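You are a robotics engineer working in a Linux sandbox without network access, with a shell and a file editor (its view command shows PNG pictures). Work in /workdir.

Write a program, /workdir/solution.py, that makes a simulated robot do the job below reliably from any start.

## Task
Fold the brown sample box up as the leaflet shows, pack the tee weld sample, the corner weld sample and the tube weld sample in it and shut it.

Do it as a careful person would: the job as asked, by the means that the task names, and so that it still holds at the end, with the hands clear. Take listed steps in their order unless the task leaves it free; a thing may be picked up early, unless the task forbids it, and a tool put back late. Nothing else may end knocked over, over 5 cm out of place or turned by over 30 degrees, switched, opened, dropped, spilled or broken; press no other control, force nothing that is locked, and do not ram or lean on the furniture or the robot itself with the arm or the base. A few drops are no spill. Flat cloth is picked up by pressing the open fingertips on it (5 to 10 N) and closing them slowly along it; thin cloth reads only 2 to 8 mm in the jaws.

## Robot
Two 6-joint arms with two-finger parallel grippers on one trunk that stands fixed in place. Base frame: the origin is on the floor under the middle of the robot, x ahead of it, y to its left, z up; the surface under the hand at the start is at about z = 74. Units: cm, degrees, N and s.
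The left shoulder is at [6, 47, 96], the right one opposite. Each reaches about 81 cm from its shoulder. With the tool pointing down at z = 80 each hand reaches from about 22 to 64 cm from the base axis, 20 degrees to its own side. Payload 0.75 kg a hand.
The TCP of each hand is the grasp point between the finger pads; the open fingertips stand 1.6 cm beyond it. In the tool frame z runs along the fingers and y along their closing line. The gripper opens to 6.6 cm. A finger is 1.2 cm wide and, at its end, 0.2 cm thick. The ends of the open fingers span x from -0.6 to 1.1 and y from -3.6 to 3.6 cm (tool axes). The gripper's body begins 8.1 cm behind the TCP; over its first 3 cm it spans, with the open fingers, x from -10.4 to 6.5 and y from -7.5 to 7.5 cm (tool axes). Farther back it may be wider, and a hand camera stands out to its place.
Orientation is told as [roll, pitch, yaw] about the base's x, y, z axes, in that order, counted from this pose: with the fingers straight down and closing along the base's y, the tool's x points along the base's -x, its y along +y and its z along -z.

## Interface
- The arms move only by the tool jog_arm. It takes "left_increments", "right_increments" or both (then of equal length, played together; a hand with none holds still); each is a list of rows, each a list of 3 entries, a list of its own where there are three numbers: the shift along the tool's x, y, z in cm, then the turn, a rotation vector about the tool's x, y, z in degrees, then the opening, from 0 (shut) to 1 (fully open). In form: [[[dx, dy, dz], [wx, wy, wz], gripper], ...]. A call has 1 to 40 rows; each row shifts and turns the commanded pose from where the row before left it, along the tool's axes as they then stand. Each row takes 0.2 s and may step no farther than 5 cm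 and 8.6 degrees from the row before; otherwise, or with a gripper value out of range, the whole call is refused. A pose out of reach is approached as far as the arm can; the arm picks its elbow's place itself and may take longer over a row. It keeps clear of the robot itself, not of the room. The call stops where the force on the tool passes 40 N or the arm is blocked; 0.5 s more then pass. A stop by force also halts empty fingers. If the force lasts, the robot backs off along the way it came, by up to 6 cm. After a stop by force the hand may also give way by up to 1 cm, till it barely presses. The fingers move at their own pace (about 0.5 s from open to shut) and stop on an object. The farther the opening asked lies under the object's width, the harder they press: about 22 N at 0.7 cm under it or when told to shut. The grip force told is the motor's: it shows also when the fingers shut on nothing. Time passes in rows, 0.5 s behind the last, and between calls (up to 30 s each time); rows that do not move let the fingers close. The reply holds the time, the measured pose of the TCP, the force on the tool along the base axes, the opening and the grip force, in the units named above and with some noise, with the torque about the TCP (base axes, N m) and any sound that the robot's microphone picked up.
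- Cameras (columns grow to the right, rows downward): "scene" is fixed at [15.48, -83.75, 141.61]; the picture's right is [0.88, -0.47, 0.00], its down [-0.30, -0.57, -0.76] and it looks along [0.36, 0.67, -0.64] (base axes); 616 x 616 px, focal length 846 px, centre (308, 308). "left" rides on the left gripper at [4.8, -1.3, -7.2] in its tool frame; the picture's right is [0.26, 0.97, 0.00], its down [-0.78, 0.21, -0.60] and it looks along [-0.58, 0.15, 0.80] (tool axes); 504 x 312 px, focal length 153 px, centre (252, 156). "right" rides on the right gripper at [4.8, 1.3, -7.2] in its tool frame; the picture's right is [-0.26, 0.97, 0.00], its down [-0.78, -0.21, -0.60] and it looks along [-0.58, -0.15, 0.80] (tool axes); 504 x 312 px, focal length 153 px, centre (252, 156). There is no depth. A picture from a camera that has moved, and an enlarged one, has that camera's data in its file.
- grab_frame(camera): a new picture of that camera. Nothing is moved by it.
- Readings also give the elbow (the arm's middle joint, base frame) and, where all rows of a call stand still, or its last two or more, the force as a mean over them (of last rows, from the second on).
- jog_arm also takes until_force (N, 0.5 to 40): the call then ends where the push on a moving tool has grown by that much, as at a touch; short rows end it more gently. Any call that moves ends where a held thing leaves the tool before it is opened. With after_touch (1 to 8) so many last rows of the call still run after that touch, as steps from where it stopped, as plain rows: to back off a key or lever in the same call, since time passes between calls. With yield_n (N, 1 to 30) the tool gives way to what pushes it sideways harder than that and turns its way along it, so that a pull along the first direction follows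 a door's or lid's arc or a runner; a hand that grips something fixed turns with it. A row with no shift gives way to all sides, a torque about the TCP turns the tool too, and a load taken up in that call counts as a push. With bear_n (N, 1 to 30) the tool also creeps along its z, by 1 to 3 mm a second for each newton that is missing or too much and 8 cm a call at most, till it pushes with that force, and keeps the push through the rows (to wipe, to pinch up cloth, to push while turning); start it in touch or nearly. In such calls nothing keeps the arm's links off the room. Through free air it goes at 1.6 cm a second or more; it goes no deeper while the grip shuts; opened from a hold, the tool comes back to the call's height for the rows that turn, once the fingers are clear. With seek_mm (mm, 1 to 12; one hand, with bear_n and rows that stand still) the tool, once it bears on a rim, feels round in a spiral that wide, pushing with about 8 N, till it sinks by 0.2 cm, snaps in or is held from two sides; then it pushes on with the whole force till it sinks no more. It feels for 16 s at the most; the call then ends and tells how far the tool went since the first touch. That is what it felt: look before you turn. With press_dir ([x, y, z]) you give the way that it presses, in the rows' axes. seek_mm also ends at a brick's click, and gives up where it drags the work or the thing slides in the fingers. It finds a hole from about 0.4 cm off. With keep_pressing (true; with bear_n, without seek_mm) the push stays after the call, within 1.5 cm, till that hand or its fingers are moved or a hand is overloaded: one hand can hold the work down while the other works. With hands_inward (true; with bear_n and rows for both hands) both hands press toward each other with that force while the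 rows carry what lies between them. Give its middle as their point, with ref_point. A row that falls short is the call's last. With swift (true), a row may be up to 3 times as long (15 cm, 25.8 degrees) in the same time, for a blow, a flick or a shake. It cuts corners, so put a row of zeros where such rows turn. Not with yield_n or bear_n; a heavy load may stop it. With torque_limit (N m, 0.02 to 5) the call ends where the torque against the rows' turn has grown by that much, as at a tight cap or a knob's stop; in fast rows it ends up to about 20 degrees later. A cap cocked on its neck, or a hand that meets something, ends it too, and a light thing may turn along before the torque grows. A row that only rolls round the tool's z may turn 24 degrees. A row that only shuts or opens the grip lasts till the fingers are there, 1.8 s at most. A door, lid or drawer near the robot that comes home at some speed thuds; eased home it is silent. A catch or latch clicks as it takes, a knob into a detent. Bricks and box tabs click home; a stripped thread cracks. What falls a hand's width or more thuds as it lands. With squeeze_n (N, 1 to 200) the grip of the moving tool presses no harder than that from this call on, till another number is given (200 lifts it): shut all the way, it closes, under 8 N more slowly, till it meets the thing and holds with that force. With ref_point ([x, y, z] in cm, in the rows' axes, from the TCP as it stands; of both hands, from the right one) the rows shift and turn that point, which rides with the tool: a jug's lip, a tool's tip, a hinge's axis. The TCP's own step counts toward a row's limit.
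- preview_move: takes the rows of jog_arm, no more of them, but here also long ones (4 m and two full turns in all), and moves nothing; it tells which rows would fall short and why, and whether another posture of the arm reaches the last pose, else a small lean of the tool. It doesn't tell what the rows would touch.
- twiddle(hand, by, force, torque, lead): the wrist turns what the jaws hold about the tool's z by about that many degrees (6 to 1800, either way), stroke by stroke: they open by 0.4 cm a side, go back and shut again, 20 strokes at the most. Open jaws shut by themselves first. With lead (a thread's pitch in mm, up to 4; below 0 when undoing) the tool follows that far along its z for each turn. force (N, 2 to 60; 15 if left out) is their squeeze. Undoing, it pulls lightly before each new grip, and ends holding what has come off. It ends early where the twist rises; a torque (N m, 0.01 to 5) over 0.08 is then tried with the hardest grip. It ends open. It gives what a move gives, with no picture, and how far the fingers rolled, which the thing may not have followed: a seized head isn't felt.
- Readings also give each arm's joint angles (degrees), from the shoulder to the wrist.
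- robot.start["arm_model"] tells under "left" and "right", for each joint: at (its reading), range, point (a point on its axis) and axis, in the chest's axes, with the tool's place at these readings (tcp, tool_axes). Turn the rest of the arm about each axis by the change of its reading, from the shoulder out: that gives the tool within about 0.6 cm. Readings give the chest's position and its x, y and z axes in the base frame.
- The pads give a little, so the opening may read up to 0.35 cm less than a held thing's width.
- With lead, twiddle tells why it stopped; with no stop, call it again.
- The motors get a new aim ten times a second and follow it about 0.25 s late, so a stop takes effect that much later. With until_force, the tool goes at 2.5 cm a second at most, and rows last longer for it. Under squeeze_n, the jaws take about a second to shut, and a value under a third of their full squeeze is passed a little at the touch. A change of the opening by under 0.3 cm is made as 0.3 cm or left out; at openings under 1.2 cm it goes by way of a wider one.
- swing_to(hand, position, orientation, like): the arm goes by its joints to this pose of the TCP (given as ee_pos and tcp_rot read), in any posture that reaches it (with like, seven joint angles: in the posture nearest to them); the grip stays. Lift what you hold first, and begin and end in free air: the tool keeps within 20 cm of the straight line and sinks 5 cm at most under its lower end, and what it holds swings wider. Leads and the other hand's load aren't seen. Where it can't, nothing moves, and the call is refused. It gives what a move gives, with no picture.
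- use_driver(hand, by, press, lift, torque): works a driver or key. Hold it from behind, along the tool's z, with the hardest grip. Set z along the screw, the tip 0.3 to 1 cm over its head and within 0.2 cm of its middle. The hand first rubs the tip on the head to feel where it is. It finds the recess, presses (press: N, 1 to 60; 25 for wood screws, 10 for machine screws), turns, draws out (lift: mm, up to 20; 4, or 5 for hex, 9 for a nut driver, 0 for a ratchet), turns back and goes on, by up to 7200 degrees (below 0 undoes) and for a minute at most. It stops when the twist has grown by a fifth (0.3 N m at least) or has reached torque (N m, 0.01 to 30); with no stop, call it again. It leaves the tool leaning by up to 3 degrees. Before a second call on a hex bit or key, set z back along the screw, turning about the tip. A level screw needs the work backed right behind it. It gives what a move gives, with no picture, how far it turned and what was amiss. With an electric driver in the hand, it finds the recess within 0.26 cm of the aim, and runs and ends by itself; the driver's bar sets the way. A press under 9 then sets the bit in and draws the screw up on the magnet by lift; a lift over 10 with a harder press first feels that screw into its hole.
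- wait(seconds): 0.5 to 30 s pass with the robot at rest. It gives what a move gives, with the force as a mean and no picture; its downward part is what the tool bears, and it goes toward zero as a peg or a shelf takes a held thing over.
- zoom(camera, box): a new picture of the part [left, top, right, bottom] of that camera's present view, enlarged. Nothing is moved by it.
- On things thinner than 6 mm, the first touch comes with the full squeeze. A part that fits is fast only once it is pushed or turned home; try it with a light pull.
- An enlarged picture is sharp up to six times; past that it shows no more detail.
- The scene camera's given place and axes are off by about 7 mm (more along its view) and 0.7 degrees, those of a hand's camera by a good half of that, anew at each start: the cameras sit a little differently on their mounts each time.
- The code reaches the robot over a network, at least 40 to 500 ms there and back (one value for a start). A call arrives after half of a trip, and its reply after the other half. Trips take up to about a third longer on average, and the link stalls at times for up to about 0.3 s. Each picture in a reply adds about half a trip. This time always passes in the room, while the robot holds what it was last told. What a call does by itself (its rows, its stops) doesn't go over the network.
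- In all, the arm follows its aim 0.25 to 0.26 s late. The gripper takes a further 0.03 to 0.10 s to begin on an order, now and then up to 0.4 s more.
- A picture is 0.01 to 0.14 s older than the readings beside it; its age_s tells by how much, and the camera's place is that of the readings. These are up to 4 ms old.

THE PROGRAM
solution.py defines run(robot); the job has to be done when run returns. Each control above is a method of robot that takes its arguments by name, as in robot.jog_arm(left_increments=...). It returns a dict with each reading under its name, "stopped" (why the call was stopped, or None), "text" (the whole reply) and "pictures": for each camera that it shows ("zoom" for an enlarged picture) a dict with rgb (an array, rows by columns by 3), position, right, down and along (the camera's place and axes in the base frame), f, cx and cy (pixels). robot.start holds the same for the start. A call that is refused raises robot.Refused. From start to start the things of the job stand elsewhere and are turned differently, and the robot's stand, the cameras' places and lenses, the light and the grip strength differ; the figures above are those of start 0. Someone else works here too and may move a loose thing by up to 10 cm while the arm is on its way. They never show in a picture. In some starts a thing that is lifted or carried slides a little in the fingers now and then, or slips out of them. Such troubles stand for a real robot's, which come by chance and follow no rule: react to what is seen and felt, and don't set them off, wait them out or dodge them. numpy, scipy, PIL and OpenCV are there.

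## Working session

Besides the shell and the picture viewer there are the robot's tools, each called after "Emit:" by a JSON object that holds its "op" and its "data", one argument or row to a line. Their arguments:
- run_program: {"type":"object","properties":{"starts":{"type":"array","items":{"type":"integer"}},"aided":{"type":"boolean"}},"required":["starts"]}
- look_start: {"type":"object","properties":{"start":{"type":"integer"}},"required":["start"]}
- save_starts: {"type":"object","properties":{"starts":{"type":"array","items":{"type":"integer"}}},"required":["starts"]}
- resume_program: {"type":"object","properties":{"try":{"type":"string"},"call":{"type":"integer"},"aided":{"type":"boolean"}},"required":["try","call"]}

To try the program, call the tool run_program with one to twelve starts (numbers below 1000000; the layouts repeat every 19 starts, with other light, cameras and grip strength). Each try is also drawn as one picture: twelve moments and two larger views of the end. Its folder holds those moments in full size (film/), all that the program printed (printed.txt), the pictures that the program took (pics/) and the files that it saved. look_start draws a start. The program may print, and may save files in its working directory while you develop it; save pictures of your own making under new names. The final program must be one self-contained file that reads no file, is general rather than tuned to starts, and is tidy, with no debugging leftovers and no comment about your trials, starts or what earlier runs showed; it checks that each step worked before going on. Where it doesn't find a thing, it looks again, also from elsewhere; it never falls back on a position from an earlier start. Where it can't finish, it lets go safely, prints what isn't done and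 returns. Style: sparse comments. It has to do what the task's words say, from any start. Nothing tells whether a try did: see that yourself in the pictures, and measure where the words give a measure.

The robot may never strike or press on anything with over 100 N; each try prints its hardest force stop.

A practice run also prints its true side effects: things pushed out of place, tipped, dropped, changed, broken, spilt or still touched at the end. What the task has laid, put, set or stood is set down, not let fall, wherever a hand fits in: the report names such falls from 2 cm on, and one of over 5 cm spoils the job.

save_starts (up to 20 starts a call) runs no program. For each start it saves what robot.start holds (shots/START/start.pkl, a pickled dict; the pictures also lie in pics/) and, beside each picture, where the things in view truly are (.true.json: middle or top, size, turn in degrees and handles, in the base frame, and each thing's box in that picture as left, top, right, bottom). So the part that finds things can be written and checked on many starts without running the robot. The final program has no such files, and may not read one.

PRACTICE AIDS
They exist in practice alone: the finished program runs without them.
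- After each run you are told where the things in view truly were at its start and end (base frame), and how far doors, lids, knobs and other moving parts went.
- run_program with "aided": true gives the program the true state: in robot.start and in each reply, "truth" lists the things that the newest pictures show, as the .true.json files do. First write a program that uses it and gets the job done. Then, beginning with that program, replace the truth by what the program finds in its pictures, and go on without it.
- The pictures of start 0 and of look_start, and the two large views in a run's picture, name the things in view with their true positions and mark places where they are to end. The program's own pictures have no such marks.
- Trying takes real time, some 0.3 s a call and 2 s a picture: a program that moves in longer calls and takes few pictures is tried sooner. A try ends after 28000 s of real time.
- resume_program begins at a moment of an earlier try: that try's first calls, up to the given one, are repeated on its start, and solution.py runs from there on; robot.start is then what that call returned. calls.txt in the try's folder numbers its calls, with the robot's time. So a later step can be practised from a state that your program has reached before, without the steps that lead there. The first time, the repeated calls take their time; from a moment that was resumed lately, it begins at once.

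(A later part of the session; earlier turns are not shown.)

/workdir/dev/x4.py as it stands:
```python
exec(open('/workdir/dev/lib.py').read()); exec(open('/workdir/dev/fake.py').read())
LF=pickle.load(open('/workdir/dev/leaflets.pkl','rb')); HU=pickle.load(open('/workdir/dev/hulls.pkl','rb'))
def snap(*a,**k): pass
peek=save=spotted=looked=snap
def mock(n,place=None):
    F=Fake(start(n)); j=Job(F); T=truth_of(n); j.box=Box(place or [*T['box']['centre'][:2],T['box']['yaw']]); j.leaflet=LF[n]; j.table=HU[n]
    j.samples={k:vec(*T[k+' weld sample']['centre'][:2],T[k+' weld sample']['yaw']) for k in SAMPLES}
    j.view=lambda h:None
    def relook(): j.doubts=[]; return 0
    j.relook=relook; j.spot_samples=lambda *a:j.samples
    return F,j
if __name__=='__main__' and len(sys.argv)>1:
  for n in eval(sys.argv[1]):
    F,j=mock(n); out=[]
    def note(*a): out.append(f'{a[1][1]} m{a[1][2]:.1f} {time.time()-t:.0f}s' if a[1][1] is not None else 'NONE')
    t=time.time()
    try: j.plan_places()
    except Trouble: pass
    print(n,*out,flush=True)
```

```bash
cd /workdir && ls -t dev | head -8; cat dev/$(ls -t dev | grep '^e\|^x' | head -1); cat runs/083*/log.txt | cut -c1-250; cat dev/x6.py
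```

```text
y3.py
mk.sh
dbg.py
y2.py
y1.py
x6.py
x7.py
log.sh
# whole job on the kinematic stand-in
import sys
args=sys.argv[1:]; sys.argv=sys.argv[:1]
exec(open('/workdir/dev/x4.py').read())
JAWS={k:(-1,v[1]) for k,v in JAWS.items()}
for n in eval(args[0]):
    F,j=mock(n); out=[]; t=time.time()
    def note(*a):
        if a[0].startswith('TROUBLE'): out.append(str(a[1:]))
        if len(args)>1: print(*a)
    def roll(orig=j.roll_front):
        orig(); j.box,j.locked=j.box.bent(TRAY),list(TRAY)
    j.roll_front=roll
    type(j).anchor=property(lambda s:None,lambda s,v:None)
    j.take_stock=lambda n:None; j.find_things=lambda:None; table_sides=lambda v:j.table
    try:
        for name,st in STAGES.items(): st(j); L=np.array(F.log); out.append(f'{F.clock:.0f}:{L.min(0)[1:].round(0).astype(int)}'); F.log=[]
    except Trouble as e: out.append('GAVE UP '+str(e))
    print(n,f'{time.time()-t:.0f}s',*out,flush=True)
share ((2.606247611151762), 'left', (Plane((-9.15), 1, 10),), ((3, 0), 40, -30, 45))
  look #75 t=108  382/29 [ 37.9  -5.1 -39.9] err[-0.3 -0.4 -0.9]
hold q [  36.     45.57   87.82   51.53   46.21 -157.21]
PICK above [4.07 1.36] angle 0.1 F [-9.78  4.21  3.7 ] hold [-2.48  8.88 23.2 ] [3.12 0.3  0.32] slid [ 0.01 -0.01] apart 6.86  err[-0.5 -0.7 -0.9]
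PICK down [4.06 0.18] angle 0.0 F [-6.67  4.07 10.5 ] hold [-1.87  8.47 21.5 ] [3.12 0.3  0.31] slid [ 0.02 -0.01] apart 6.98  err[-0.5 -0.7 -0.9]
PICK in [4.01 0.14] angle -0.0 F [-14.52   0.37  19.4 ] hold [-1.03  6.84 23.4 ] [3.12 0.3  0.32] slid [ 0.13 -0.07] apart 7.15  err[-0.4 -0.8 -0.9]
PICK rise [3.95 0.37] angle 3.2 F [-12.13   0.15  -7.9 ] hold [ 0.01  6.53 23.9 ] [3.12 0.3  0.31] slid [ 0.35 -0.11] apart 7.16  err[-0.5 -0.7  0.1]
PICK 14 [3.96 0.61] angle 6.8 F [-16.34   1.45  -5.6 ] hold [-0.94  4.56 24.4 ] [3.12 0.3  0.32] slid [ 0.44 -0.11] apart 7.08  err[-0.5 -0.7  0.1]
PICK 20 [3.94 0.92] angle 11.2 F [-14.32   1.06  -8.6 ] hold [-1.11  5.85 25.1 ] [3.12 0.3  0.31] slid [ 0.55 -0.13] apart 7.01  err[-0.4 -0.7  0.1]
PICK 26 [3.79 1.37] angle 18.2 F [-16.64   2.12  -5.5 ] hold [ 0.18  6.02 25.9 ] [3.12 0.3  0.33] slid [ 0.62 -0.16] apart 6.76  err[-0.5 -0.7  0.1]
PICK 31 [3.75 1.57] angle 21.7 F [-18.2    2.11  -4.7 ] hold [ 0.59  4.28 24.9 ] [3.12 0.3  0.31] slid [ 0.73 -0.16] apart 6.68  err[-0.4 -0.7  0.1]
PICK 36 [3.52 2.  ] angle 28.6 F [-19.04   2.19  -0.9 ] hold [-0.47  4.3  26.1 ] [3.12 0.3  0.32] slid [ 0.79 -0.19] apart 6.53  err[-0.5 -0.7  0.1]
PICK 42 [2.98 2.79] angle 43.3 F [-24.12   4.98   5.3 ] hold [-1.43 -1.72 25.6 ] [3.12 0.3  0.3 ] slid [ 0.87 -0.23] apart 6.24  err[-0.5 -0.6  0.1]
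  snap #98 t=129  ls=0/44 [ 38.2  -6.2 -39.9] err[-0.5 -0.6  0.1]
PICK off [4.29 1.75] angle 17.3 F [13.34 -4.1  -4.8 ] hold [-0.67 -0.3  25.6 ] [3.12 0.3  0.32] slid [ 0.88 -0.25] apart 6.88  err[-0.5 -0.7  0.1]
share ((2.8971676985946377), 'right', (Plane((9.15), -1, 10),), ((-6, 0), 40, -60, 315))
  look #105 t=137  308/137 ls=0/17 [ 38.5  -6.  -40. ] err[-0.2 -0.4  0. ]
  look #105 t=137 WIDE 308/137 ls=0/17 [ 38.5  -6.  -40. ] err[-0.2 -0.4  0. ]
GAVE UP the box is not to be seen as it should be
  snap #106 t=137  ls=0/17 [ 38.2  -6.3 -39.9] err[-0.5 -0.7  0.1]
# whole job on the kinematic stand-in
import sys
args=sys.argv[1:]; sys.argv=sys.argv[:1]
exec(open('/workdir/dev/x4.py').read())
JAWS={k:(-1,v[1]) for k,v in JAWS.items()}
for n in eval(args[0]):
    F,j=mock(n); out=[]; t=time.time()
    def note(*a):
        if a[0].startswith('TROUBLE'): out.append(str(a[1:]))
        if len(args)>1: print(*a)
    def roll(orig=j.roll_front):
        orig(); j.box,j.locked=j.box.bent(TRAY),list(TRAY)
    j.roll_front=roll
    type(j).anchor=property(lambda s:None,lambda s,v:None)
    j.take_stock=lambda n:None; j.find_things=lambda:None; table_sides=lambda v:j.table
    try:
        for name,st in STAGES.items(): st(j); L=np.array(F.log); out.append(f'{F.clock:.0f}:{L.min(0)[1:].round(0).astype(int)}'); F.log=[]
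    except Trouble as e: out.append('GAVE UP '+str(e))
    print(n,f'{time.time()-t:.0f}s',*out,flush=True)
```

```bash
cd /workdir && cat src/d_sight.py
```

```text
# ---------------------------------------------------------------- pictures

FINGER_EDGES = [[(0.96, 3.27, 1.61), (1.52, 4.31, -1.)], [(0.96, 3.27, 1.61), (-0.06, 3.27, 1.61)],
                [(-0.06, 3.27, 1.61), (-0.96, 3.51, -1.)]]


def sample(image, uv, order=1):
    return map_coordinates(image, [uv[..., 1] - 0.5, uv[..., 0] - 0.5], order=order)


class View:
    """A picture, sorted into card and table, with the pose that its camera is believed to have."""

    def __init__(self, picture, arm=None):
        self.f, self.centre, self.arm = picture['f'], vec(picture['cx'], picture['cy']), arm
        self.eye = vec(*picture['position'])
        self.axes = np.stack([picture['right'], picture['down'], picture['along']], 1)
        self.given = (self.eye, self.axes)
        if arm:
            p, R = arm.told
            self.q, self.gap = arm.q, arm.gap
            self.given = ((self.eye - p) @ R - TIP, R.T @ self.axes)
        self.rgb = picture['rgb'].astype(np.float32)
        r, g, b = cv2.split(cv2.GaussianBlur(self.rgb, (0, 0), 0.7))
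        total = r + g + b + 1
        self.card = (r - b > 0.1 * total) & (r > g) & (g > b) & (r > 45)
        self.table = (g - r > 0.06 * total) & (b - r > 0.05 * total) & (total > 90)
        self.brown = self.card & (r - b > 0.15 * total)
        self.paper = (r >= b - 0.02 * total) & (r - b < 0.12 * total) & (total > 270)
        tints = (((g + b) / 2 - r) / total, self.table), ((r - b) / total, self.card)
        self.ground = np.max([tint / np.median(np.r_[tint[mask], [0.2] * 200]) * 2.5 - 0.9 for tint, mask in tints], 0).clip(0, 1).astype(np.float32)
        self.kind = self.card.astype(np.float32) - self.table
        self.tone = self.rgb[..., 0] - 0.3 * self.rgb[..., 2]

    def pose(self, mount, offset=None):
        eye, axes_ = self.given[0] + mount[:3], turn(mount[3:]) @ self.given[1]
        if self.arm:
            p, R = self.arm.fk(self.q + offset)
            eye, axes_ = p + R @ eye, R @ axes_
        return eye, axes_

    def project(self, points, pose=None):
        eye, axes_ = pose or (self.eye, self.axes)
        d = (points - eye) @ axes_
        return self.centre + self.f * d[..., :2] / np.maximum(d[..., 2:], 0.01)

    def rays(self, uv):
        return np.c_[(uv - self.centre) / self.f, np.ones(len(uv))] @ self.axes.T

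    def shows(self, uv, margin=0):
        return ((uv > margin) & (uv < vec(*self.card.shape[::-1]) - margin)).all(-1)

    def agreement(self, frames):
        """How many more pixels show card than table where the panels would be."""
        mask = np.zeros(self.kind.shape, np.uint8)
        for name, (R, t) in frames.items():
            corners = PANELS[name].corners @ R.T + t
            if ((corners - self.eye) @ self.axes[:, 2]).min() > 1:
                cv2.fillConvexPoly(mask, self.project(corners).astype(np.int32), 1)
        return self.kind[mask > 0].sum()

    def outline(self, frames):
        """Rim points that should stand out against the table: panel index, flat point, pixel and outward normal."""
        index, flat, here, beside, out = [], [], [], [], []
        for i, (name, (R, t)) in enumerate(frames.items()):
            rim, normals = PANELS[name].rim, PANELS[name].rim_normals
            along = np.cross(UP, normals)
            away = np.cross(along, rim - (self.eye - t) @ R)
            away *= np.sign((away * normals).sum(1))[:, None]
            points = rim + np.outer(np.sign(away[:, 2]), UP * HALF_CARD)
            index += [i] * len(rim)
            flat.append(points)
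            for store, p in ((here, points), (beside, points + 0.01 * along), (out, points + 1e-3 * away)):
                store.append(self.project(p @ R.T + t))
        index, flat, uv = np.array(index), np.concatenate(flat), np.concatenate(here)
        n = (np.concatenate(beside) - uv)[:, ::-1] * [1, -1]
        n *= (np.sign((n * (np.concatenate(out) - uv)).sum(1)) / (np.linalg.norm(n, axis=1) + 1e-9))[:, None]
        keep = self.shows(uv, 4)
        for step in (0.5, 3.5):
            keep[keep] = np.isinf(card_depth(frames, self.eye, self.rays(uv[keep] + step * n[keep])))
        return index[keep], flat[keep], uv[keep], n[keep]

    def edges(self, uv, n, reach):
        """The nearest step from card to table along each normal: how far off, and whether there is one."""
        s = np.arange(-reach - 3, reach + 3.1, 0.5)
        line = uv[:, None] + n[:, None] * s[:, None]
        kind, tone = sample(self.kind, line, 0), sample(self.tone, line)
        drop = np.maximum(tone[:, 5:-7] - tone[:, 7:-5], 0) * (kind[:, 1:-11] > 0) * (kind[:, 11:-1] < 0)
        s = s[6:-6]
        nearest = s[np.where(drop > 4, np.abs(s), np.inf).argmin(1)]
        drop = drop * (np.abs(s - nearest[:, None]) < 3.1)
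        weight = np.maximum(drop - 0.6 * drop.max(1, initial=0)[:, None], 0)
        return weight @ s / (weight.sum(1) + 1e-9), drop.max(1, initial=0) > 4


def align(views, model, spread, reaches):
    """Fits model(x) -> (box, camera poses) to the outlines. Gives x, its covariance, and outline points matched and missed."""
    x, spread = np.zeros(len(spread)), np.array(spread, float)
    for reach in reaches:
        box, poses = model(x)
        frames, pairs = box.frames(), []
        for view, pose in zip(views, poses):
            view.eye, view.axes = pose
            index, flat, uv, n = view.outline(frames)
            off, found = view.edges(uv, n, reach)
            pairs.append((index[found], flat[found], (uv + n * off[:, None])[found], n[found]))
        scale = max(0.5, reach / 5)

        def misses(x):
            box, poses = model(x)
            R, t = map(np.array, zip(*box.frames().values()))
            return np.concatenate([((view.project(np.einsum('nij,nj->ni', R[index], flat) + t[index], pose) - uv) * n).sum(1)
                                   for view, pose, (index, flat, uv, n) in zip(views, poses, pairs)])

        for _ in range(3):
            miss = misses(x)
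            weight = 1 / (scale**2 + miss**2) / 4
            J = np.array([misses(x + 1e-3 * e) - miss for e in np.eye(len(x))]).T * 1e3
            cover = np.linalg.inv(J.T * weight @ J + np.diag(spread**-2))
            x = x - cover @ (J.T * weight @ miss + x / spread**2)
    box, poses = model(x)
    frames, matched, missed = box.frames(), 0, 0
    for view, pose in zip(views, poses):
        view.eye, view.axes = pose
        _, _, uv, n = view.outline(frames)
        off, found = view.edges(uv, n, 2)
        matched += (found & (np.abs(off) < 1.2)).sum()
        missed += ((sample(view.kind, uv - 3 * n, 0) < 0) | (sample(view.kind, uv + 3 * n, 0) > 0)).sum()
    return x, cover, matched, missed


def place_camera(view, box, shift=2., twist=4., reaches=(40, 25, 15, 8, 4, 2, 2)):
    eye, axes_ = view.eye, view.axes
    return align([view], lambda x: (box, [(eye + x[:3], turn(x[3:]) @ axes_)]), [shift] * 3 + [twist] * 3, reaches)


def place_box(views, box, loose=(), shift=1., reaches=(16, 8, 4, 2, 2)):
    """The box as the views show it; loose tells how many degrees each uncertain crease may be off."""
    loose, poses = dict(loose), [(view.eye, view.axes) for view in views]

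    def model(x):
        return Box(box.place + x[:3], {**box.angles, **{k: box.angles[k] + d for k, d in zip(loose, x[3:])}}), poses

    x, cover, matched, missed = align(views, model, [shift, shift, 4 * shift, *loose.values()], reaches)
    return model(x)[0], matched, missed


def likeliest(views, boxes):
    """The box that covers the card best; the first one unless another is clearly better."""
    scores = np.array([sum(view.agreement(frames) for view in views) for frames in map(Box.frames, boxes)])
    changes = [sum(abs(a - boxes[0].angles[k]) for k, a in box.angles.items()) for box in boxes]
    return boxes[np.argmax(scores - 2 * np.array(changes))]


def search_box(views, box):
    for step, count, twist in ((3, 4, 15), (1, 2, 5)):
        shifts = step * np.arange(-count, count + 1)
        box = likeliest(views, [Box(box.place + d, box.angles) for d in product(shifts, shifts, twist * np.arange(-2, 3))])
    return box


GRID = np.stack(np.meshgrid(np.arange(0, 110, 0.5), np.arange(-75, 75, 0.5), [TABLE], indexing='ij'), -1)[:, :, 0]


def from_above(view, image, height=0.):
    return sample(image.astype(np.float32), view.project(GRID + UP * height))


def table_sides(views):
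    """Unit normals and distances of the lines that bound the table, as far as it has been seen."""
    seen = np.max([from_above(v, v.table) * (length(GRID - v.eye) < 3.5 * (v.eye[2] - TABLE)) for v in views], 0) > 0.5
    seen = cv2.morphologyEx(seen.astype(np.uint8), cv2.MORPH_OPEN, np.ones((7, 7)))
    _, labels, stats, _ = cv2.connectedComponentsWithStats(seen)
    return ConvexHull(GRID[(seen > 0) & (stats[labels, cv2.CC_STAT_AREA] > 600)][:, :2]).equations


def blank_guesses(views):
    """The likeliest place of the flat blank, and the likeliest with the lid the other way."""
    seen = sum(from_above(view, view.kind) for view in views)
    seen = np.pad(np.clip(seen, -1, 1), 54)
    cells = np.stack(np.meshgrid(*[np.arange(-54, 55) / 2] * 2, [0.], indexing='ij'), -1)[:, :, 0]
    guesses = []
    for yaw in range(0, 360, 4):
        shape = sum(panel.holds(cells @ rz(yaw)) for panel in PANELS.values()).clip(0, 1).astype(np.float32)
        score = cv2.matchTemplate(seen, 2 * shape - cv2.dilate(shape, np.ones((11, 11))), cv2.TM_CCORR)
        guesses.append((score.max(), *GRID[np.unravel_index(score.argmax(), score.shape)][:2], wrap(yaw)))
    best = max(guesses)
    return [Box(g[1:]) for g in (best, max(g for g in guesses if abs(wrap(g[3] - best[3])) > 120))]


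def find_leaflet(views):
    """Balls that cover the leaflet's board, known by its two large drawings and its foot on the table."""
    across = np.arange(-20.5, 21, 0.5)
    drawn = (np.abs(across + 9.7) < 5) | (np.abs(across - 10.4) < 5)
    rows = [('table', 0, -1.2, across), ('paper', 0, 0.9, across), ('brown', 4, 2.3, across[drawn]), ('paper', 4, 2.3, across[~drawn])]
    maps = [np.pad(np.max([from_above(v, getattr(v, kind), z) for v in views], 0), 44) for kind, z, _, _ in rows]
    best = (0.,)
    for yaw in range(-180, 1, 3):
        score = 1
        for seen, (_, _, back, line) in zip(maps, rows):
            cells = np.round(2 * np.c_[line, np.full(len(line), back)] @ rz(yaw)[:2, :2].T).astype(int) + 44
            kernel = np.zeros((89, 89), np.float32)
            kernel[tuple(cells.T)] = 1
            score = score * cv2.matchTemplate(seen, kernel / kernel.sum(), cv2.TM_CCORR)
        best = max(best, (score.max(), *GRID[np.unravel_index(score.argmax(), score.shape)], yaw))
    note('leaflet', np.round(best, 2))
    if best[0] < 0.15:
        return np.zeros((0, 4))
    face = np.array([(a, 0.5 * b + 2, 0.866 * b - 1) for a in np.linspace(-19, 19, 11) for b in np.linspace(1, 28, 8)])
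    return np.c_[vec(*best[1:4]) + face @ rz(best[4]).T, np.full(len(face), 3.3)]


SAMPLES = {'tee': (3, 2, 0), 'corner': (3, 1.6, 1.45), 'tube': (2, 2, 0)}


def sample_parts(name):
    """The corners of a sample's plate and of its upright part."""
    a, b, y = SAMPLES[name]
    upright = rz(np.arange(0, 360, 20))[..., 0] * 1.3 if name == 'tube' else np.array(list(product((-a, a), (y - 0.15, y + 0.15), [0])))
    return np.array(list(product((-a, a), (-b, b), (0, 0.3)))), np.r_[upright, upright + 2 * UP]


def sample_pattern(eye, name, yaw):
    """Weights, a millimetre apart on the table, that reward table or card round the sample's shape and punish them within."""
    shape = np.zeros((121, 121), np.uint8)
    for part, value in zip(sample_parts(name), (3, 1)):
        corners = part @ rz(-yaw)
        flat = (eye + (corners - eye) * eye[2] / (eye[2] - corners[:, 2:]))[:, 1::-1]
        cv2.fillConvexPoly(shape, cv2.convexHull(np.round(160 * (flat + 6)).astype(np.int32)), value, shift=4)
    within = cv2.erode(shape, np.ones((3, 3))).astype(np.float32)
    around = (cv2.dilate(shape, np.ones((9, 9))) > 0) & (shape == 0)
    return (around / around.sum() - 2 * within / within.sum()).astype(np.float32)


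def fit_sample(views, name, spot):
    """How well a sample matches the views near a spot, near 1 at best, and its place."""
    place, cells = vec(*spot[:2], 0), np.moveaxis(np.mgrid[-80:81, -80:81, :1][..., 0], 0, -1) / 10
    for twists in (np.arange(0, {'tee': 180, 'corner': 360, 'tube': 90}[name], 10), np.arange(-8, 9, 2)):
        origin = vec(*place[:2], TABLE)
        patches = [sample(view.ground, view.project(origin + cells)) for view in views]
        match = np.mean([[cv2.matchTemplate(patch, sample_pattern(view.eye - origin, name, place[2] + twist), cv2.TM_CCORR)
                          for twist in twists] for view, patch in zip(views, patches)], 0)
        k, i, j = np.unravel_index(match.argmax(), match.shape)
        place = place + (i / 10 - 2, j / 10 - 2, twists[k])
    return match.max(), name, place


def find_samples(views, box, allowed):
    """The places of the samples that the views show, within the allowed cells of the grid."""
    radius = length(np.mgrid[-10:11, -10:11].T / 2)
    disc, ring = ((k / k.sum()).astype(np.float32) for k in (radius < 1.6, (radius > 4) & (radius < 5)))
    maps = [from_above(view, view.ground, 0.5) for view in views]
    hints = np.array([(1 - cv2.filter2D(m, -1, disc))**3 * cv2.filter2D(m, -1, ring) for m in maps])
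    hint, found, frames = np.sort(hints, 0)[-3:].mean(0) * allowed, {}, box.frames()
    for _ in range(7):
        cell = np.unravel_index(hint.argmax(), hint.shape)
        if hint[cell] < 0.1:
            break
        spot = GRID[cell] + UP
        hint[length(GRID - GRID[cell]) < 3.5] = 0
        clear = [(h, v) for h, v in zip(hints[:, cell[0], cell[1]], views)
                 if v.shows(v.project(spot), 12) and card_depth(frames, v.eye, (spot - v.eye)[None])[0] > 1]
        chosen = [v for _, v in sorted(clear, key=lambda c: -c[0] * c[1].f / length(spot - c[1].eye))[:4]]
        if chosen:
            fits = [fit_sample(chosen, name, spot[:2]) for name in SAMPLES]
            match, name, place = max(fits, key=lambda f: f[0])
            note('   sample?', spot[:2], len(chosen), name, place, vec(*[f[0] for f in fits]))
            if match > found.get(name, (0.5,))[0]:
                found[name] = (match, place)
    return {name: place for name, (_, place) in found.items()}


def finger_edges(views):
    """Points on the edges of the open fingers: where they are on the hand, their pixels and normals."""
    view = views[0]
    image = np.median([v.rgb[..., 1] for v in views], 0)
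    ends = np.array([np.multiply(edge, [1, s, 1]) - TIP for s in (1, -1) for edge in FINGER_EDGES])
    points = ends[:, :1] + np.linspace(0.2, 0.7, 8)[:, None] * (ends[:, 1:] - ends[:, :1])
    inside = np.repeat([[(0.35, 3.6 * s, 0.3) - TIP] for s in (1, -1)], 3, 0)
    best = None
    for rise in np.arange(-1.2, 1.3, 0.2):
        pose = (view.given[0] + view.given[1][:, 2] * rise, view.given[1])
        uv = view.project(points, pose)
        n = np.array([unit(line[-1] - line[0])[::-1] * [1, -1] for line in uv])[:, None]
        n = n * np.sign(((uv - view.project(inside, pose)) * n).sum(-1))[..., None]
        shifts = np.stack(np.meshgrid(*[np.arange(-26, 27.)] * 2), -1).reshape(-1, 1, 1, 2)
        score = (sample(image, uv + shifts + 1.5 * n) - sample(image, uv + shifts - 1.5 * n)).clip(-40, 40).mean((1, 2))
        if best is None or score.max() > best[0]:
            best = (score.max(), uv + shifts[score.argmax()], n)
    _, uv, n = best
    s = np.arange(-3, 3.1, 0.25)
    line = sample(image, uv[..., None, :] + n[..., None, :] * s[:, None])
    rise = line[..., 4:] - line[..., :-4]
    weight = np.maximum(rise - 0.6 * rise.max(-1, keepdims=True), 1e-9)
    return points, uv + n * (weight @ s[2:-2] / weight.sum(-1))[..., None], n


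def calibrate(arms, sightings, boxes):
    """Joint offsets, camera mounts and the blank's places from (view, covariance, index of the place) sightings."""
    fingers = {h: finger_edges([v for v, _, _ in sightings if v.arm is arms[h] and v.gap > 6.4]) for h in HANDS}
    first = {h: next(v for v, _, _ in sightings if v.arm is arms[h]) for h in HANDS}
    noise = np.diag([0.08] * 3 + [0.2] * 3)**2
    whiten = [np.linalg.cholesky(np.linalg.inv(cover + noise)).T for _, cover, _ in sightings]
    spread = np.tile([2.5] * 6 + [0.5] * 3 + [0.4] * 3, 2)

    def misses(x):
        own = dict(zip(HANDS, x[:24].reshape(2, 2, 6)))
        out = [x[:24] / spread]
        for (view, _, k), W in zip(sightings, whiten):
            box, (offset, mount) = Box(boxes[k].place + x[24 + 3 * k:27 + 3 * k]), own[view.arm.name]
            eye, axes_ = view.pose(mount, offset)
            out.append(W @ np.r_[boxes[k].world(box.local(eye)) - view.eye, turn_of(boxes[k].axes @ box.axes.T @ axes_ @ view.axes.T)])
        for h, (points, uv, n) in fingers.items():
            view, mount = first[h], own[h][1]
            out.append(((view.project(points, (view.given[0] + mount[:3], turn(mount[3:]) @ view.given[1])) - uv) * n).sum(-1).ravel() / 2)
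        return np.concatenate(out)

    fit = least_squares(misses, np.zeros(24 + 3 * len(boxes)), loss='soft_l1', f_scale=1.5)
    for h, (offset, mount) in zip(HANDS, fit.x[:24].reshape(2, 2, 6)):
        arms[h].offset, arms[h].mount = offset, mount
    note('calibrated', fit.cost, 'of', len(fit.fun), fit.x)
    return [Box(box.place + d) for box, d in zip(boxes, fit.x[24:].reshape(-1, 3))]
```

```bash
cd /workdir && cat dev/y3.py; cat dev/x4.py; grep -hE "drag|look|TROUBLE|STOP" runs/078_start13/log.txt | head -40 | cut -c1-200
```

```text
def experiment(j):
    def tell(tag):
        j.robot.grab_frame(camera='scene'); T=j.robot.T; B=j.box.axes.T
        note('PICK',tag,plane.outer(j.box,arm),'angle',T.get(name,{}).get('now'),'F',B@arm.force,'hold',B@other.force,j.tip(other.name),'slid',(B@(j.box.origin-b0))[:2],'apart',apart(arm.balls(arm.q+arm.offset,arm.gap/SPAN),other.balls(other.q+other.offset,0)),angs(j,T)[-20:])
    for s in (-1,1):
        hand,plane=j.set_up(j.side_plan(s)[0],tip_holds([(-3*s if s<0 else -6,0)],90+90*s)); arm=j.rig[hand]; other=j.rig[OTHER[hand]]; name='left side' if s<0 else 'right side'
        note('hold q',other.q); b0=j.box.origin; reach=HEIGHT; force=5; angle=42; start=reach+.4
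        j.go(**{hand: plane.finger(start,1.3)},free=True); tell('above')
        j.go(**{hand: plane.finger(start,plane.floor-.5)},step=.5); table=plane.outer(j.box,arm)[1]; tell('down')
        j.go(**{hand: plane.finger(start - 0.6, table - 0.65, 8, SPAN - 1.2, (-force, 0))}, rest=2); tell('in')
        j.go(**{hand: plane.finger(start - 0.65, table + 0.6, 8, SPAN - 1.2, (-force, 0))}, step=0.11, gently=True); tell('rise')
        for a in (14,20,26,31,36,42):
            inward = reach * (1 - cos(a)) + a / 150
            try: j.go(**{hand:plane.finger(start - 0.6 - inward, table + reach * sin(a), 8, SPAN - 1.2, (-force * cos(a), 0))},step=.2,gently=True); tell(a)
            except Trouble: note('PICK',j.rig.reply['text']); raise
        snap(j,(s*9,0,2),10)
        j.go(**{hand: [plane.finger(reach * cos(0.7 * angle) + 0.3, reach * sin(0.8 * angle)), plane.finger(reach + 0.6, 1.5)]}, step=0.8); tell('off')
exec(open('/workdir/dev/lib.py').read()); exec(open('/workdir/dev/fake.py').read())
LF=pickle.load(open('/workdir/dev/leaflets.pkl','rb')); HU=pickle.load(open('/workdir/dev/hulls.pkl','rb'))
def snap(*a,**k): pass
peek=save=spotted=looked=snap
def mock(n,place=None):
    F=Fake(start(n)); j=Job(F); T=truth_of(n); j.box=Box(place or [*T['box']['centre'][:2],T['box']['yaw']]); j.leaflet=LF[n]; j.table=HU[n]
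    j.samples={k:vec(*T[k+' weld sample']['centre'][:2],T[k+' weld sample']['yaw']) for k in SAMPLES}
    j.view=lambda h:None
    def relook(): j.doubts=[]; return 0
    j.relook=relook; j.spot_samples=lambda *a:j.samples
    return F,j
if __name__=='__main__' and len(sys.argv)>1:
  for n in eval(sys.argv[1]):
    F,j=mock(n); out=[]
    def note(*a): out.append(f'{a[1][1]} m{a[1][2]:.1f} {time.time()-t:.0f}s' if a[1][1] is not None else 'NONE')
    t=time.time()
    try: j.plan_places()
    except Trouble: pass
    print(n,*out,flush=True)
drag ['left', 'right'] [ 37.5  -5.  -42. ]
  look #64 t=145  298/49 [  37.9  -10.4 -102.9] err[ 0.3 -0.2 -0.9]
  look #71 t=158  49/310 rs=0/1 [ 37.4  -4.6 -51.3] err[-0.1 -1.  11.7]
  look #71 t=158 WIDE 320/8 rs=0/1 [ 37.8  -3.7 -62.5] err[ 0.3 -0.1  0.5]
drag ['left', 'right'] [ 37.5  -5.  -42. ]
  look #75 t=167  302/35 rs=0/1 [ 37.7  -3.7 -62.8] err[ 0.2 -0.1  0.2]
  look #84 t=181  157/112 rs=0/1 [ 37.8  -4.8 -50.1] err[ 0.1 -0.3  1.9]
  look #84 t=181 WIDE 383/9 rs=0/1 [ 38.   -4.6 -52.7] err[ 0.3 -0.1 -0.7]
drag ['left', 'right'] [ 37.5  -5.  -42. ]
  look #88 t=185  321/32 rs=0/1 [ 37.9  -4.5 -52.8] err[ 0.2 -0.  -0.8]
  look #95 t=195  378/11 [ 38.   -4.9 -48.9] err[ 0.2 -0.1  0.1]
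drag ['left', 'right'] [ 37.5  -5.  -42. ]
  look #99 t=199  354/30 [ 38.   -4.8 -49.1] err[ 0.2 -0.  -0.1]
  look #106 t=210  375/26 [ 37.8  -4.7 -47.5] err[ 0.2  0.  -0.5]
drag ['left', 'right'] [ 37.5  -5.  -42. ]
  look #110 t=213  367/15 [ 37.9  -4.7 -47.3] err[ 0.3 -0.  -0.3]
  look #119 t=226  386/15 [ 38.1  -5.2 -46. ] err[ 0.4 -0.1  0. ]
drag ['left', 'right'] [ 37.5  -5.  -42. ]
  look #123 t=230  365/37 [ 38.   -5.1 -46.2] err[ 0.3  0.  -0.2]
  look #130 t=240  374/13 [ 37.5  -4.8 -44.1] err[ 0.3 -0.1 -0.1]
  look #155 t=282  347/20 [ 37.6  -4.5 -43.9] err[0.4 0.2 0.1]
  look #176 t=334  412/10 rs=90/91 rfe=-38/-33 rbe=-36/-33 [ 37.4  -4.  -44.1] err[ 0.3  0.2 -0.1]
  look #181 t=342  370/17 rs=91/91 rfe=-38/-33 rbe=-35/-33 [ 37.4  -4.  -44.1] err[ 0.3  0.2 -0.1]
  STOP 188 stopped in row 3 (right hand): the force on the tool passed its limit at 40 N (the readings are from after the stop); th
TROUBLE fold a side up a hand was stopped: stopped in row 3 (right hand): the force on the tool passed its limit at 40 N (the readings are from after the stop); the commanded pose is now the measured 
  look #195 t=367  487/8 rs=90/88 rfe=-40/-33 rbe=-36/-33 [ 37.7  -4.4 -45.2] err[ 0.2  0.2 -0.2]
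  look #199 t=373  369/15 ls=-2/0 rs=88/88 rfe=-40/-33 lbe=1/0 rbe=-35/-33 [ 37.7  -4.4 -45. ] err[ 0.2  0.2 -0. ]
  STOP 206 stopped in row 2 (right hand): the force on the tool passed its limit at 40 N (the readings are from after the stop); th
TROUBLE fold a side up a hand was stopped: stopped in row 2 (right hand): the force on the tool passed its limit at 40 N (the readings are from after the stop); the commanded pose is now the measured 
  look #213 t=398  487/10 rs=88/88 rfe=-40/-33 rbe=-36/-33 [ 38.2  -5.  -46.1] err[ 0.2  0.2 -0.1]
  look #217 t=403  365/17 ls=-1/1 rs=88/88 rfe=-40/-33 lbe=2/0 rbe=-35/-33 [ 38.3  -5.  -46. ] err[ 0.3  0.2 -0. ]
  look #236 t=452  328/10 ls=89/89 rs=89/88 lfe=-18/-18 rfe=-40/-33 lbe=-19/-18 rbe=-35/-33 [ 39.2  -6.3 -46.5] err[ 0.2  0.2 -0.5]
  look #241 t=459  478/35 ls=94/89 rs=88/88 lfe=-18/-18 rfe=-34/-33 lbe=-19/-18 rbe=-37 [ 39.2  -6.3 -46.4] err[ 0.3  0.2 -0.4]
  STOP 245 stopped in row 23 (left hand): the held thing left the tool; the commanded pose is now the measured one
  look #251 t=480  420/40 ls=94/85 rs=88/88 lfe=-18/-18 rfe=-36/-33 lbe=88/99 rbe=-37/-33 wt=0/1 [ 39.4  -6.4 -47. ] err[0.4 0.2 0. ]
  look #256 t=488  488/4 ls=94/85 rs=90/88 lfe=-18/-18 rfe=-37/-33 lbe=88/99 rbe=-36/-33 wt=0/1 [ 39.4  -6.4 -47.2] err[ 0.3  0.1 -0.2]
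  STOP 260 stopped in row 23 (left hand): the held thing left the tool; the commanded pose is now the measured one
  look #266 t=508  602/8 ls=94/86 rs=89/88 lfe=90/99 rfe=-34/-33 lbe=89/99 rbe=-36/-33 wt=0/1 [ 39.4  -6.5 -46.8] err[0.2 0.1 0.2]
  look #271 t=518  422/7 ls=94/86 rs=89/88 lfe=90/99 rfe=-34/-33 lbe=89/99 rbe=-35/-33 wt=0/1 [ 39.6  -6.6 -46.6] err[0.4 0.1 0.4]
  look #280 t=537  367/3 ls=94/86 rs=86/84 lfe=90/99 rfe=-33/-33 lbe=89/99 rbe=97/96 wt=0/1 [ 39.6  -6.4 -45.9] err[0.4 0.1 0.1]
```

```bash
cd /workdir && sed -n '/CHECKPOINT fold_front/,$p' runs/078_start13/log.txt | grep -v "peak\|snap" | cut -c1-210 | head -90
```

```text
CHECKPOINT fold_front #358 t=674 real 714
share ((3.0), 'right', (0, -1, 0), (120, 15, 70, 18))
  look #363 t=683  432/1 [ 37.7  -4.2 -42.7] err[0.3 0.3 0.3]
  look #369 t=694  437/2 [ 38.1   0.1 -36.4] err[ 0.2  0.3 -0.4]
STEP raise the back wall 0
share ((2.542513114957255), 'left', (-1, 1, 40), (300, 15, 70, 18))
  look #373 t=700  775/1 [ 38.1   0.  -36.3] err[ 0.2  0.2 -0.3]
  look #383 t=732  647/22 bw=43/44 [ 38.5  -0.1 -36.6] err[0.3 0.1 0.4]
CHECKPOINT fold_back #383 t=732 real 764
share ((3.0), 'right', (0, -1, 0), (90, 15, 70, 18))
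  look #387 t=739  312/2 bw=42/44 [ 38.3  -0.  -36.5] err[0.1 0.2 0.5]
  look #393 t=751  225/16 bw=42/43 [ 32.7  -6.1 -42. ] err[0.1 0.2 0. ]
STEP fold the wings and the flap 0
share ((2.890472711449571), 'left', (55, -1, 35, 105), ((0, 0.5), 12, -90, 0))
  look #397 t=756  206/5 bw=41/43 [ 32.6  -6.1 -41.9] err[0.  0.2 0.1]
  look #407 t=774  210/7 bw=41/42 lw=56/55 [ 32.6  -6.  -41.3] err[ 0.1  0.2 -0.3]
STEP fold the wings and the flap 0
share ((2.0160736137655064), 'right', (20, 1, 55, 105), ((-4, 0.5), 12, -90, 90))
  look #412 t=783  209/31 bw=40/42 lw=56/55 [ 32.9  -6.1 -41.6] err[ 0.3  0.2 -0.6]
  look #422 t=801  210/14 bw=37/41 lid=0/-2 lw=56/55 rw=58/54 [ 32.8  -5.9 -41.9] err[0.4 0.3 0.1]
STEP fold the wings and the flap 0
share ((3.0), 'left', (-20, -1, 35, 70), ((4, 0.5), 12, -30, 0))
  look #427 t=810  175/4 bw=37/41 lid=0/-2 lw=56/55 rw=58/54 [ 32.7  -6.  -41.7] err[0.2 0.2 0.3]
  look #437 t=827  172/8 bw=37/38 lw=56 rw=57/54 fl=32/34 [ 32.5  -6.  -41.3] err[ 0.2  0.2 -0.3]
CHECKPOINT leaves24 #437 t=827 real 861
STEP fold the wings and the flap 0
share ((2.5591092776487976), 'right', (Plane((-8.77), 1, -30),), (90, 22, 70, 18))
  look #442 t=835  163/26 bw=39/38 lw=61/55 rw=56/54 fl=33/34 [ 32.9  -5.9 -41.6] err[ 0.5  0.3 -0.6]
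  look #451 t=855  328/5 bw=37/39 lw=106/98 rw=59/54 fl=33/34 base=36 [ 33.2  -6.3 -42.3] err[-0.5 -0.6 -0.3] TILT 39
STEP fold the wings and the flap 0
share ((2.6134866978145332), 'right', (Plane((8.77), -1, 30),), (150, 15, 70, 18))
  look #455 t=860  404/7 bw=37/39 lw=105/98 rw=55/54 fl=34/34 base=37 [ 33.1  -6.3 -42.7] err[-0.6 -0.6 -0.7] TILT 39
  look #464 t=878  410/7 bw=38/39 lw=105/97 rw=103/99 fl=35/34 base=38 [ 32.7  -5.7 -42.9] err[-0.6 -0.6 -0.9] TILT 39
STEP fold the wings and the flap 0
share ((3.0), 'left', (Plane((0.0), 1, -10),), (0, 15, -70, 18))
  look #468 t=883  402/2 bw=38/39 lw=106/97 rw=106/99 fl=33/34 base=38 [ 32.7  -5.8 -42.2] err[-0.6 -0.7 -0.2] TILT 39
  look #477 t=901  431/9 bw=39/40 lw=106/97 rw=106/99 fl=61/64 base=38 [ 32.3  -6.4 -42.4] err[-0.5 -0.7 -0.4] TILT 40
CHECKPOINT leaves50 #477 t=901 real 928
CHECKPOINT fold_leaves #477 t=901 real 928
STEP set the tray down 0
share ((3.0), 'right', (0, 180, 10, 45), (150, 15, 70, 18))
  look #481 t=906  403/5 bw=39/40 lw=106/97 rw=103/99 fl=62 base=39 [ 32.2  -6.4 -42.5] err[-0.6 -0.7 -0.5] TILT 40
  look #485 t=914  379/2 bw=40/41 lw=106/97 rw=103/99 fl=64 [ 32.   -6.4 -42.7] err[ 0.1  0.3 -0.7]
STEP bring the box within reach 0
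share ((3.0), 'right', (0, -1, 0), (90, 15, 70, 18))
  look #489 t=918  326/3 bw=41 lw=106 rw=102/99 fl=64/64 [ 31.9  -6.3 -43.1] err[-0.   0.4 -1.1]
  look #495 t=930  363/2 bw=40 lw=106 rw=102/99 fl=64/64 [ 35.2  -1.  -33.1] err[ 0.1  0.3 -0.1]
CHECKPOINT carried #495 t=930 real 956
STEP pack the tee sample 0
transfer tee ('left', ((-5, 0.3, 90), 0, (0, 0), [(-19, 0)]))
   sample? [33. 27.] 2 tee [ 32.9  27.  126. ] [0.93 0.72 0.72]
   sample? [34.5 12. ] 2 corner [ 35.5  11.6 298. ] [0.18 0.32 0.18]
   sample? [47. 28.] 1 corner [ 45.3  27.8 198. ] [0.34 0.43 0.34]
   sample? [23.5 23. ] 2 corner [ 23.6  25.  272. ] [0.25 0.31 0.23]
   sample? [23.5 26.5] 1 corner [ 23.7  25.2 264. ] [0.27 0.32 0.25]
   sample? [31.5 18. ] 2 corner [ 34.5  14.  302. ] [-0.08  0.11 -0.33]
  spotted #499 t=939 tee [ 32.9  27.  126. ] err[  0.    0.2 180. ]
  gap 0.22
  gap 0.22
  gap 0.22
  gap 0.22
   sample? [31.5  2. ] 1 tee [31.4  2.1 58. ] [0.83 0.63 0.69]
   sample? [23.5  1. ] 1 corner [ 23.8   1.6 246. ] [0.28 0.39 0.31]
   sample? [24. -7.] 1 corner [ 24.1  -7.6 276. ] [0.27 0.34 0.28]
  spotted #508 t=960 tee [31.4  2.1 58. ] err[  0.3   0.  181. ]
STEP pack the corner sample 0
transfer corner ('left', ((0, 0.3, -270), 0, (0, 0), [(-19, 16), (-19, 0)]))
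   sample? [57. 24.] 2 corner [ 56.9  24.  160. ] [0.69 0.92 0.47]
   sample? [63.5 12. ] 2 corner [ 64.8  11.5 324. ] [0.17 0.27 0.17]
   sample? [47.  21.5] 1 corner [ 45.9  20.3 222. ] [0.27 0.39 0.27]
   sample? [68.  30.5] 1 corner [67.3 28.8 10. ] [0.34 0.43 0.32]
   sample? [71.5 29.5] 1 corner [ 72.1  29.6 190. ] [0.29 0.42 0.32]
   sample? [65.5 28. ] 2 corner [ 69.4  30.3 158. ] [0.12 0.28 0.1 ]
  spotted #512 t=968 corner [ 56.9  24.  160. ] err[0.1 0.5 0. ]
  gap 0.22
  gap 0.22
  TEXT 516 left hand out of reach, approached as far as the arm can: row 29 (row 29: the arm would meet the robot's body; short by 0.9 cm and 2.0 degrees)
TROUBLE pack the corner sample a hand was stopped: None
  SOUND heard: thud
  look #522 t=989  551/6 bw=41/41 lw=104/97 rw=101/99 fl=64/64 [ 35.2  -1.  -33.3] err[ 0.1  0.3 -0.3]
STEP pack the corner sample 1
transfer corner ('left', ((0, 0.3, -90), 180, (-28, 0), []))
  TEXT 525 left hand out of reach, approached as far as the arm can: row 8 (row 8: the arm would meet the robot's body; short by 0.1 cm and 8.0 degrees)
TROUBLE pack the corner sample a hand was stopped: None
  look #531 t=1002  550/5 bw=41/41 lw=103/97 rw=100/99 fl=64/64 [ 35.2  -1.  -33.2] err[ 0.1  0.3 -0.2]
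STEP pack the corner sample 2
transfer corner ('left', ((0, 0.3, -90), 180, (-28, 0), []))
  TEXT 534 left hand out of reach, approached as far as the arm can: row 8 (row 8: the arm would meet the robot's body; short by 0.1 cm and 4.0 degrees)
TROUBLE pack the corner sample a hand was stopped: None
  look #540 t=1016  563/7 bw=41/41 lw=102/97 rw=99/99 fl=66/64 [ 35.2  -1.  -33.2] err[ 0.1  0.3 -0.2]
```

```bash
cd /workdir && sed -n '/STEP pack the corner sample 3/,$p' runs/078_start13/log.txt | grep -v "peak\|snap" | awk '/sample\?/{ if ($0 ~ /0\.[5-9][0-9]* *[0-9. ]*\]$/) print; next} {print}' | cut -c1-170 | head -50; grep -h "sample?" runs/078_start{8,2,13}/log.txt | awk '{ if ($0 ~ /0\.[5-9][0-9]* *[0-9. ]*\]$/) print}' | head -24 | cut -c1-100
```

```text
STEP pack the corner sample 3
transfer corner ('left', ((0, 0.3, -90), 180, (-28, 0), [(-19, 0)]))
  spotted #544 t=1024
   sample? [ 39.  -32.5] 2 tube [ 39.4 -32.8  78. ] [0.47 0.5  0.54]
  spotted #549 t=1031 tube [ 39.4 -32.8  78. ] err[ 0.3  0.  85. ]
   sample? [ 39. -33.] 1 corner [ 39.9 -33.3  80. ] [0.59 0.6  0.53]
  spotted #554 t=1041 corner [ 39.9 -33.3  80. ]
STEP pack the corner sample 4
transfer corner ('right', ((0, 0.3, 90), 180, (0, 0), []))
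   sample? [ 39.5 -32.5] 2 tube [ 39.2 -32.7  82. ] [0.36 0.35 0.84]
  spotted #558 t=1052 tube [ 39.2 -32.7  82. ] err[ 0.1  0.1 89. ]
  spotted #563 t=1059
   sample? [ 39. -32.] 2 tube [ 39.2 -32.5  82. ] [0.48 0.44 0.52]
  spotted #568 t=1069 tube [ 39.2 -32.5  82. ] err[ 0.1  0.3 89. ]
  spotted #573 t=1078
   sample? [ 39.5 -33. ] 2 tube [ 39.4 -32.8  78. ] [0.38 0.41 0.5 ]
  spotted #578 t=1088
   sample? [31.5  2. ] 3 tee [31.4  2.1 58. ] [0.76 0.57 0.63]
  spotted #583 t=1098 tee [31.4  2.1 58. ] err[  0.3   0.  181. ]
   sample? [31.5  2. ] 1 tee [31.2  1.8 54. ] [0.68 0.6  0.61]
  spotted #588 t=1107 tee [31.2  1.8 54. ] err[  0.1  -0.3 177. ]
   sample? [ 39. -33.] 1 tee [ 39.5 -33.2  82. ] [0.6  0.6  0.54]
   sample? [31.5  2. ] 1 tee [31.2  1.8 54. ] [0.67 0.6  0.61]
  spotted #593 t=1119 tee [31.2  1.8 54. ] err[  0.1  -0.3 177. ]
  spotted #598 t=1129
   sample? [ 39.5 -33. ] 2 tube [ 39.1 -32.8  82. ] [0.42 0.45 0.66]
  spotted #603 t=1139 tube [ 39.1 -32.8  82. ] err[ 0.  0. 89.]
TROUBLE pack the corner sample the corner sample is not to be found
  look #609 t=1149  567/5 bw=41/41 lw=101/97 rw=99/99 fl=65/64 [ 35.3  -1.  -33.3] err[ 0.2  0.3 -0.3]
STEP pack the corner sample 5
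  spotted #614 t=1157
   sample? [ 39.  -32.5] 2 tube [ 39.2 -32.5  82. ] [0.48 0.45 0.52]
  spotted #619 t=1166 tube [ 39.2 -32.5  82. ] err[ 0.1  0.3 89. ]
  spotted #624 t=1177
   sample? [ 39.5 -33. ] 2 tube [ 39.4 -32.8  78. ] [0.38 0.41 0.5 ]
  spotted #629 t=1186 tube [ 39.4 -32.8  78. ] err[ 0.3  0.  85. ]
   sample? [31.5  2. ] 3 tee [31.4  2.1 58. ] [0.76 0.57 0.63]
  spotted #634 t=1196 tee [31.4  2.1 58. ] err[  0.3   0.  181. ]
   sample? [31.5  2. ] 1 tee [31.2  1.8 54. ] [0.67 0.6  0.61]
  spotted #639 t=1206 tee [31.2  1.8 54. ] err[  0.1  -0.3 177. ]
   sample? [ 39. -33.] 1 corner [ 39.9 -33.4  80. ] [0.6  0.6  0.54]
   sample? [31.5  2. ] 1 tee [31.2  1.8 54. ] [0.67 0.6  0.61]
  spotted #644 t=1217 corner [ 39.9 -33.4  80. ] tee [31.2  1.8 54. ] err[  0.1  -0.3 177. ]
STEP pack the corner sample 6
transfer corner ('right', ((0, 0.3, 90), 180, (0, 9), []))
   sample? [ 39.5 -32.5] 2 tube [ 39.2 -32.7  82. ] [0.37 0.36 0.85]
  spotted #648 t=1227 tube [ 39.2 -32.7  82. ] err[ 0.1  0.1 89. ]
  spotted #653 t=1235
   sample? [ 39. -32.] 2 tube [ 39.1 -32.5  82. ] [0.48 0.45 0.52]
  spotted #658 t=1246 tube [ 39.1 -32.5  82. ] err[ 0.   0.3 89. ]
   sample? [39.5 25. ] 4 tee [ 39.6  24.4 144. ] [0.76 0.56 0.55]
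   sample? [23.5 19.5] 4 corner [23.4 19.7 96. ] [0.5  0.64 0.4 ]
   sample? [ 62. -18.] 4 tube [ 62.6 -18.6  58. ] [0.36 0.4  0.53]
   sample? [39.  24.5] 2 tee [ 39.5  24.5 144. ] [0.8  0.57 0.62]
   sample? [42. 32.] 1 tee [ 41.9  32.4 142. ] [0.82 0.75 0.63]
   sample? [24.5  7.5] 4 tee [24.5  7.6 22. ] [0.86 0.7  0.62]
   sample? [ 65.5 -14.5] 4 tube [ 65.1 -14.5  28. ] [0.3  0.37 0.6 ]
   sample? [35.5 26.5] 4 corner [35.9 26.3 72. ] [0.46 0.8  0.36]
   sample? [24.5  7.5] 2 tee [24.5  7.6 22. ] [0.95 0.78 0.73]
   sample? [26.5 24. ] 1 tee [26.9 24.  22. ] [0.97 0.73 0.76]
   sample? [ 39.  -29.5] 4 tube [ 38.6 -29.3  82. ] [0.37 0.38 0.65]
   sample? [51.  9.] 4 corner [ 51.8   9.4 160. ] [0.46 0.63 0.31]
   sample? [37.5 15. ] 4 tee [ 37.6  15.6 126. ] [0.51 0.37 0.37]
   sample? [37.5 15.5] 2 tee [ 37.6  15.7 126. ] [0.93 0.7  0.72]
   sample? [51.   9.5] 2 corner [ 51.7   9.7 160. ] [0.73 0.86 0.51]
   sample? [33.  26.5] 1 tee [ 33.   26.9 126. ] [0.92 0.66 0.71]
   sample? [51.5 10. ] 2 corner [ 51.8   9.9 160. ] [0.67 0.93 0.44]
   sample? [56.5 24. ] 1 corner [ 56.9  23.9 160. ] [0.6  0.96 0.4 ]
   sample? [ 39.  -29.5] 2 tube [ 38.6 -29.3  84. ] [0.39 0.36 0.85]
   sample? [ 38.5 -33. ] 1 tube [ 38.9 -33.   80. ] [0.38 0.4  0.8 ]
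   sample? [33. 27.] 2 tee [ 32.9  27.  126. ] [0.93 0.72 0.72]
   sample? [31.5  2. ] 1 tee [31.4  2.1 58. ] [0.83 0.63 0.69]
   sample? [57. 24.] 2 corner [ 56.9  24.  160. ] [0.69 0.92 0.47]
   sample? [ 39.  -32.5] 2 tube [ 39.4 -32.8  78. ] [0.47 0.5  0.54]
```

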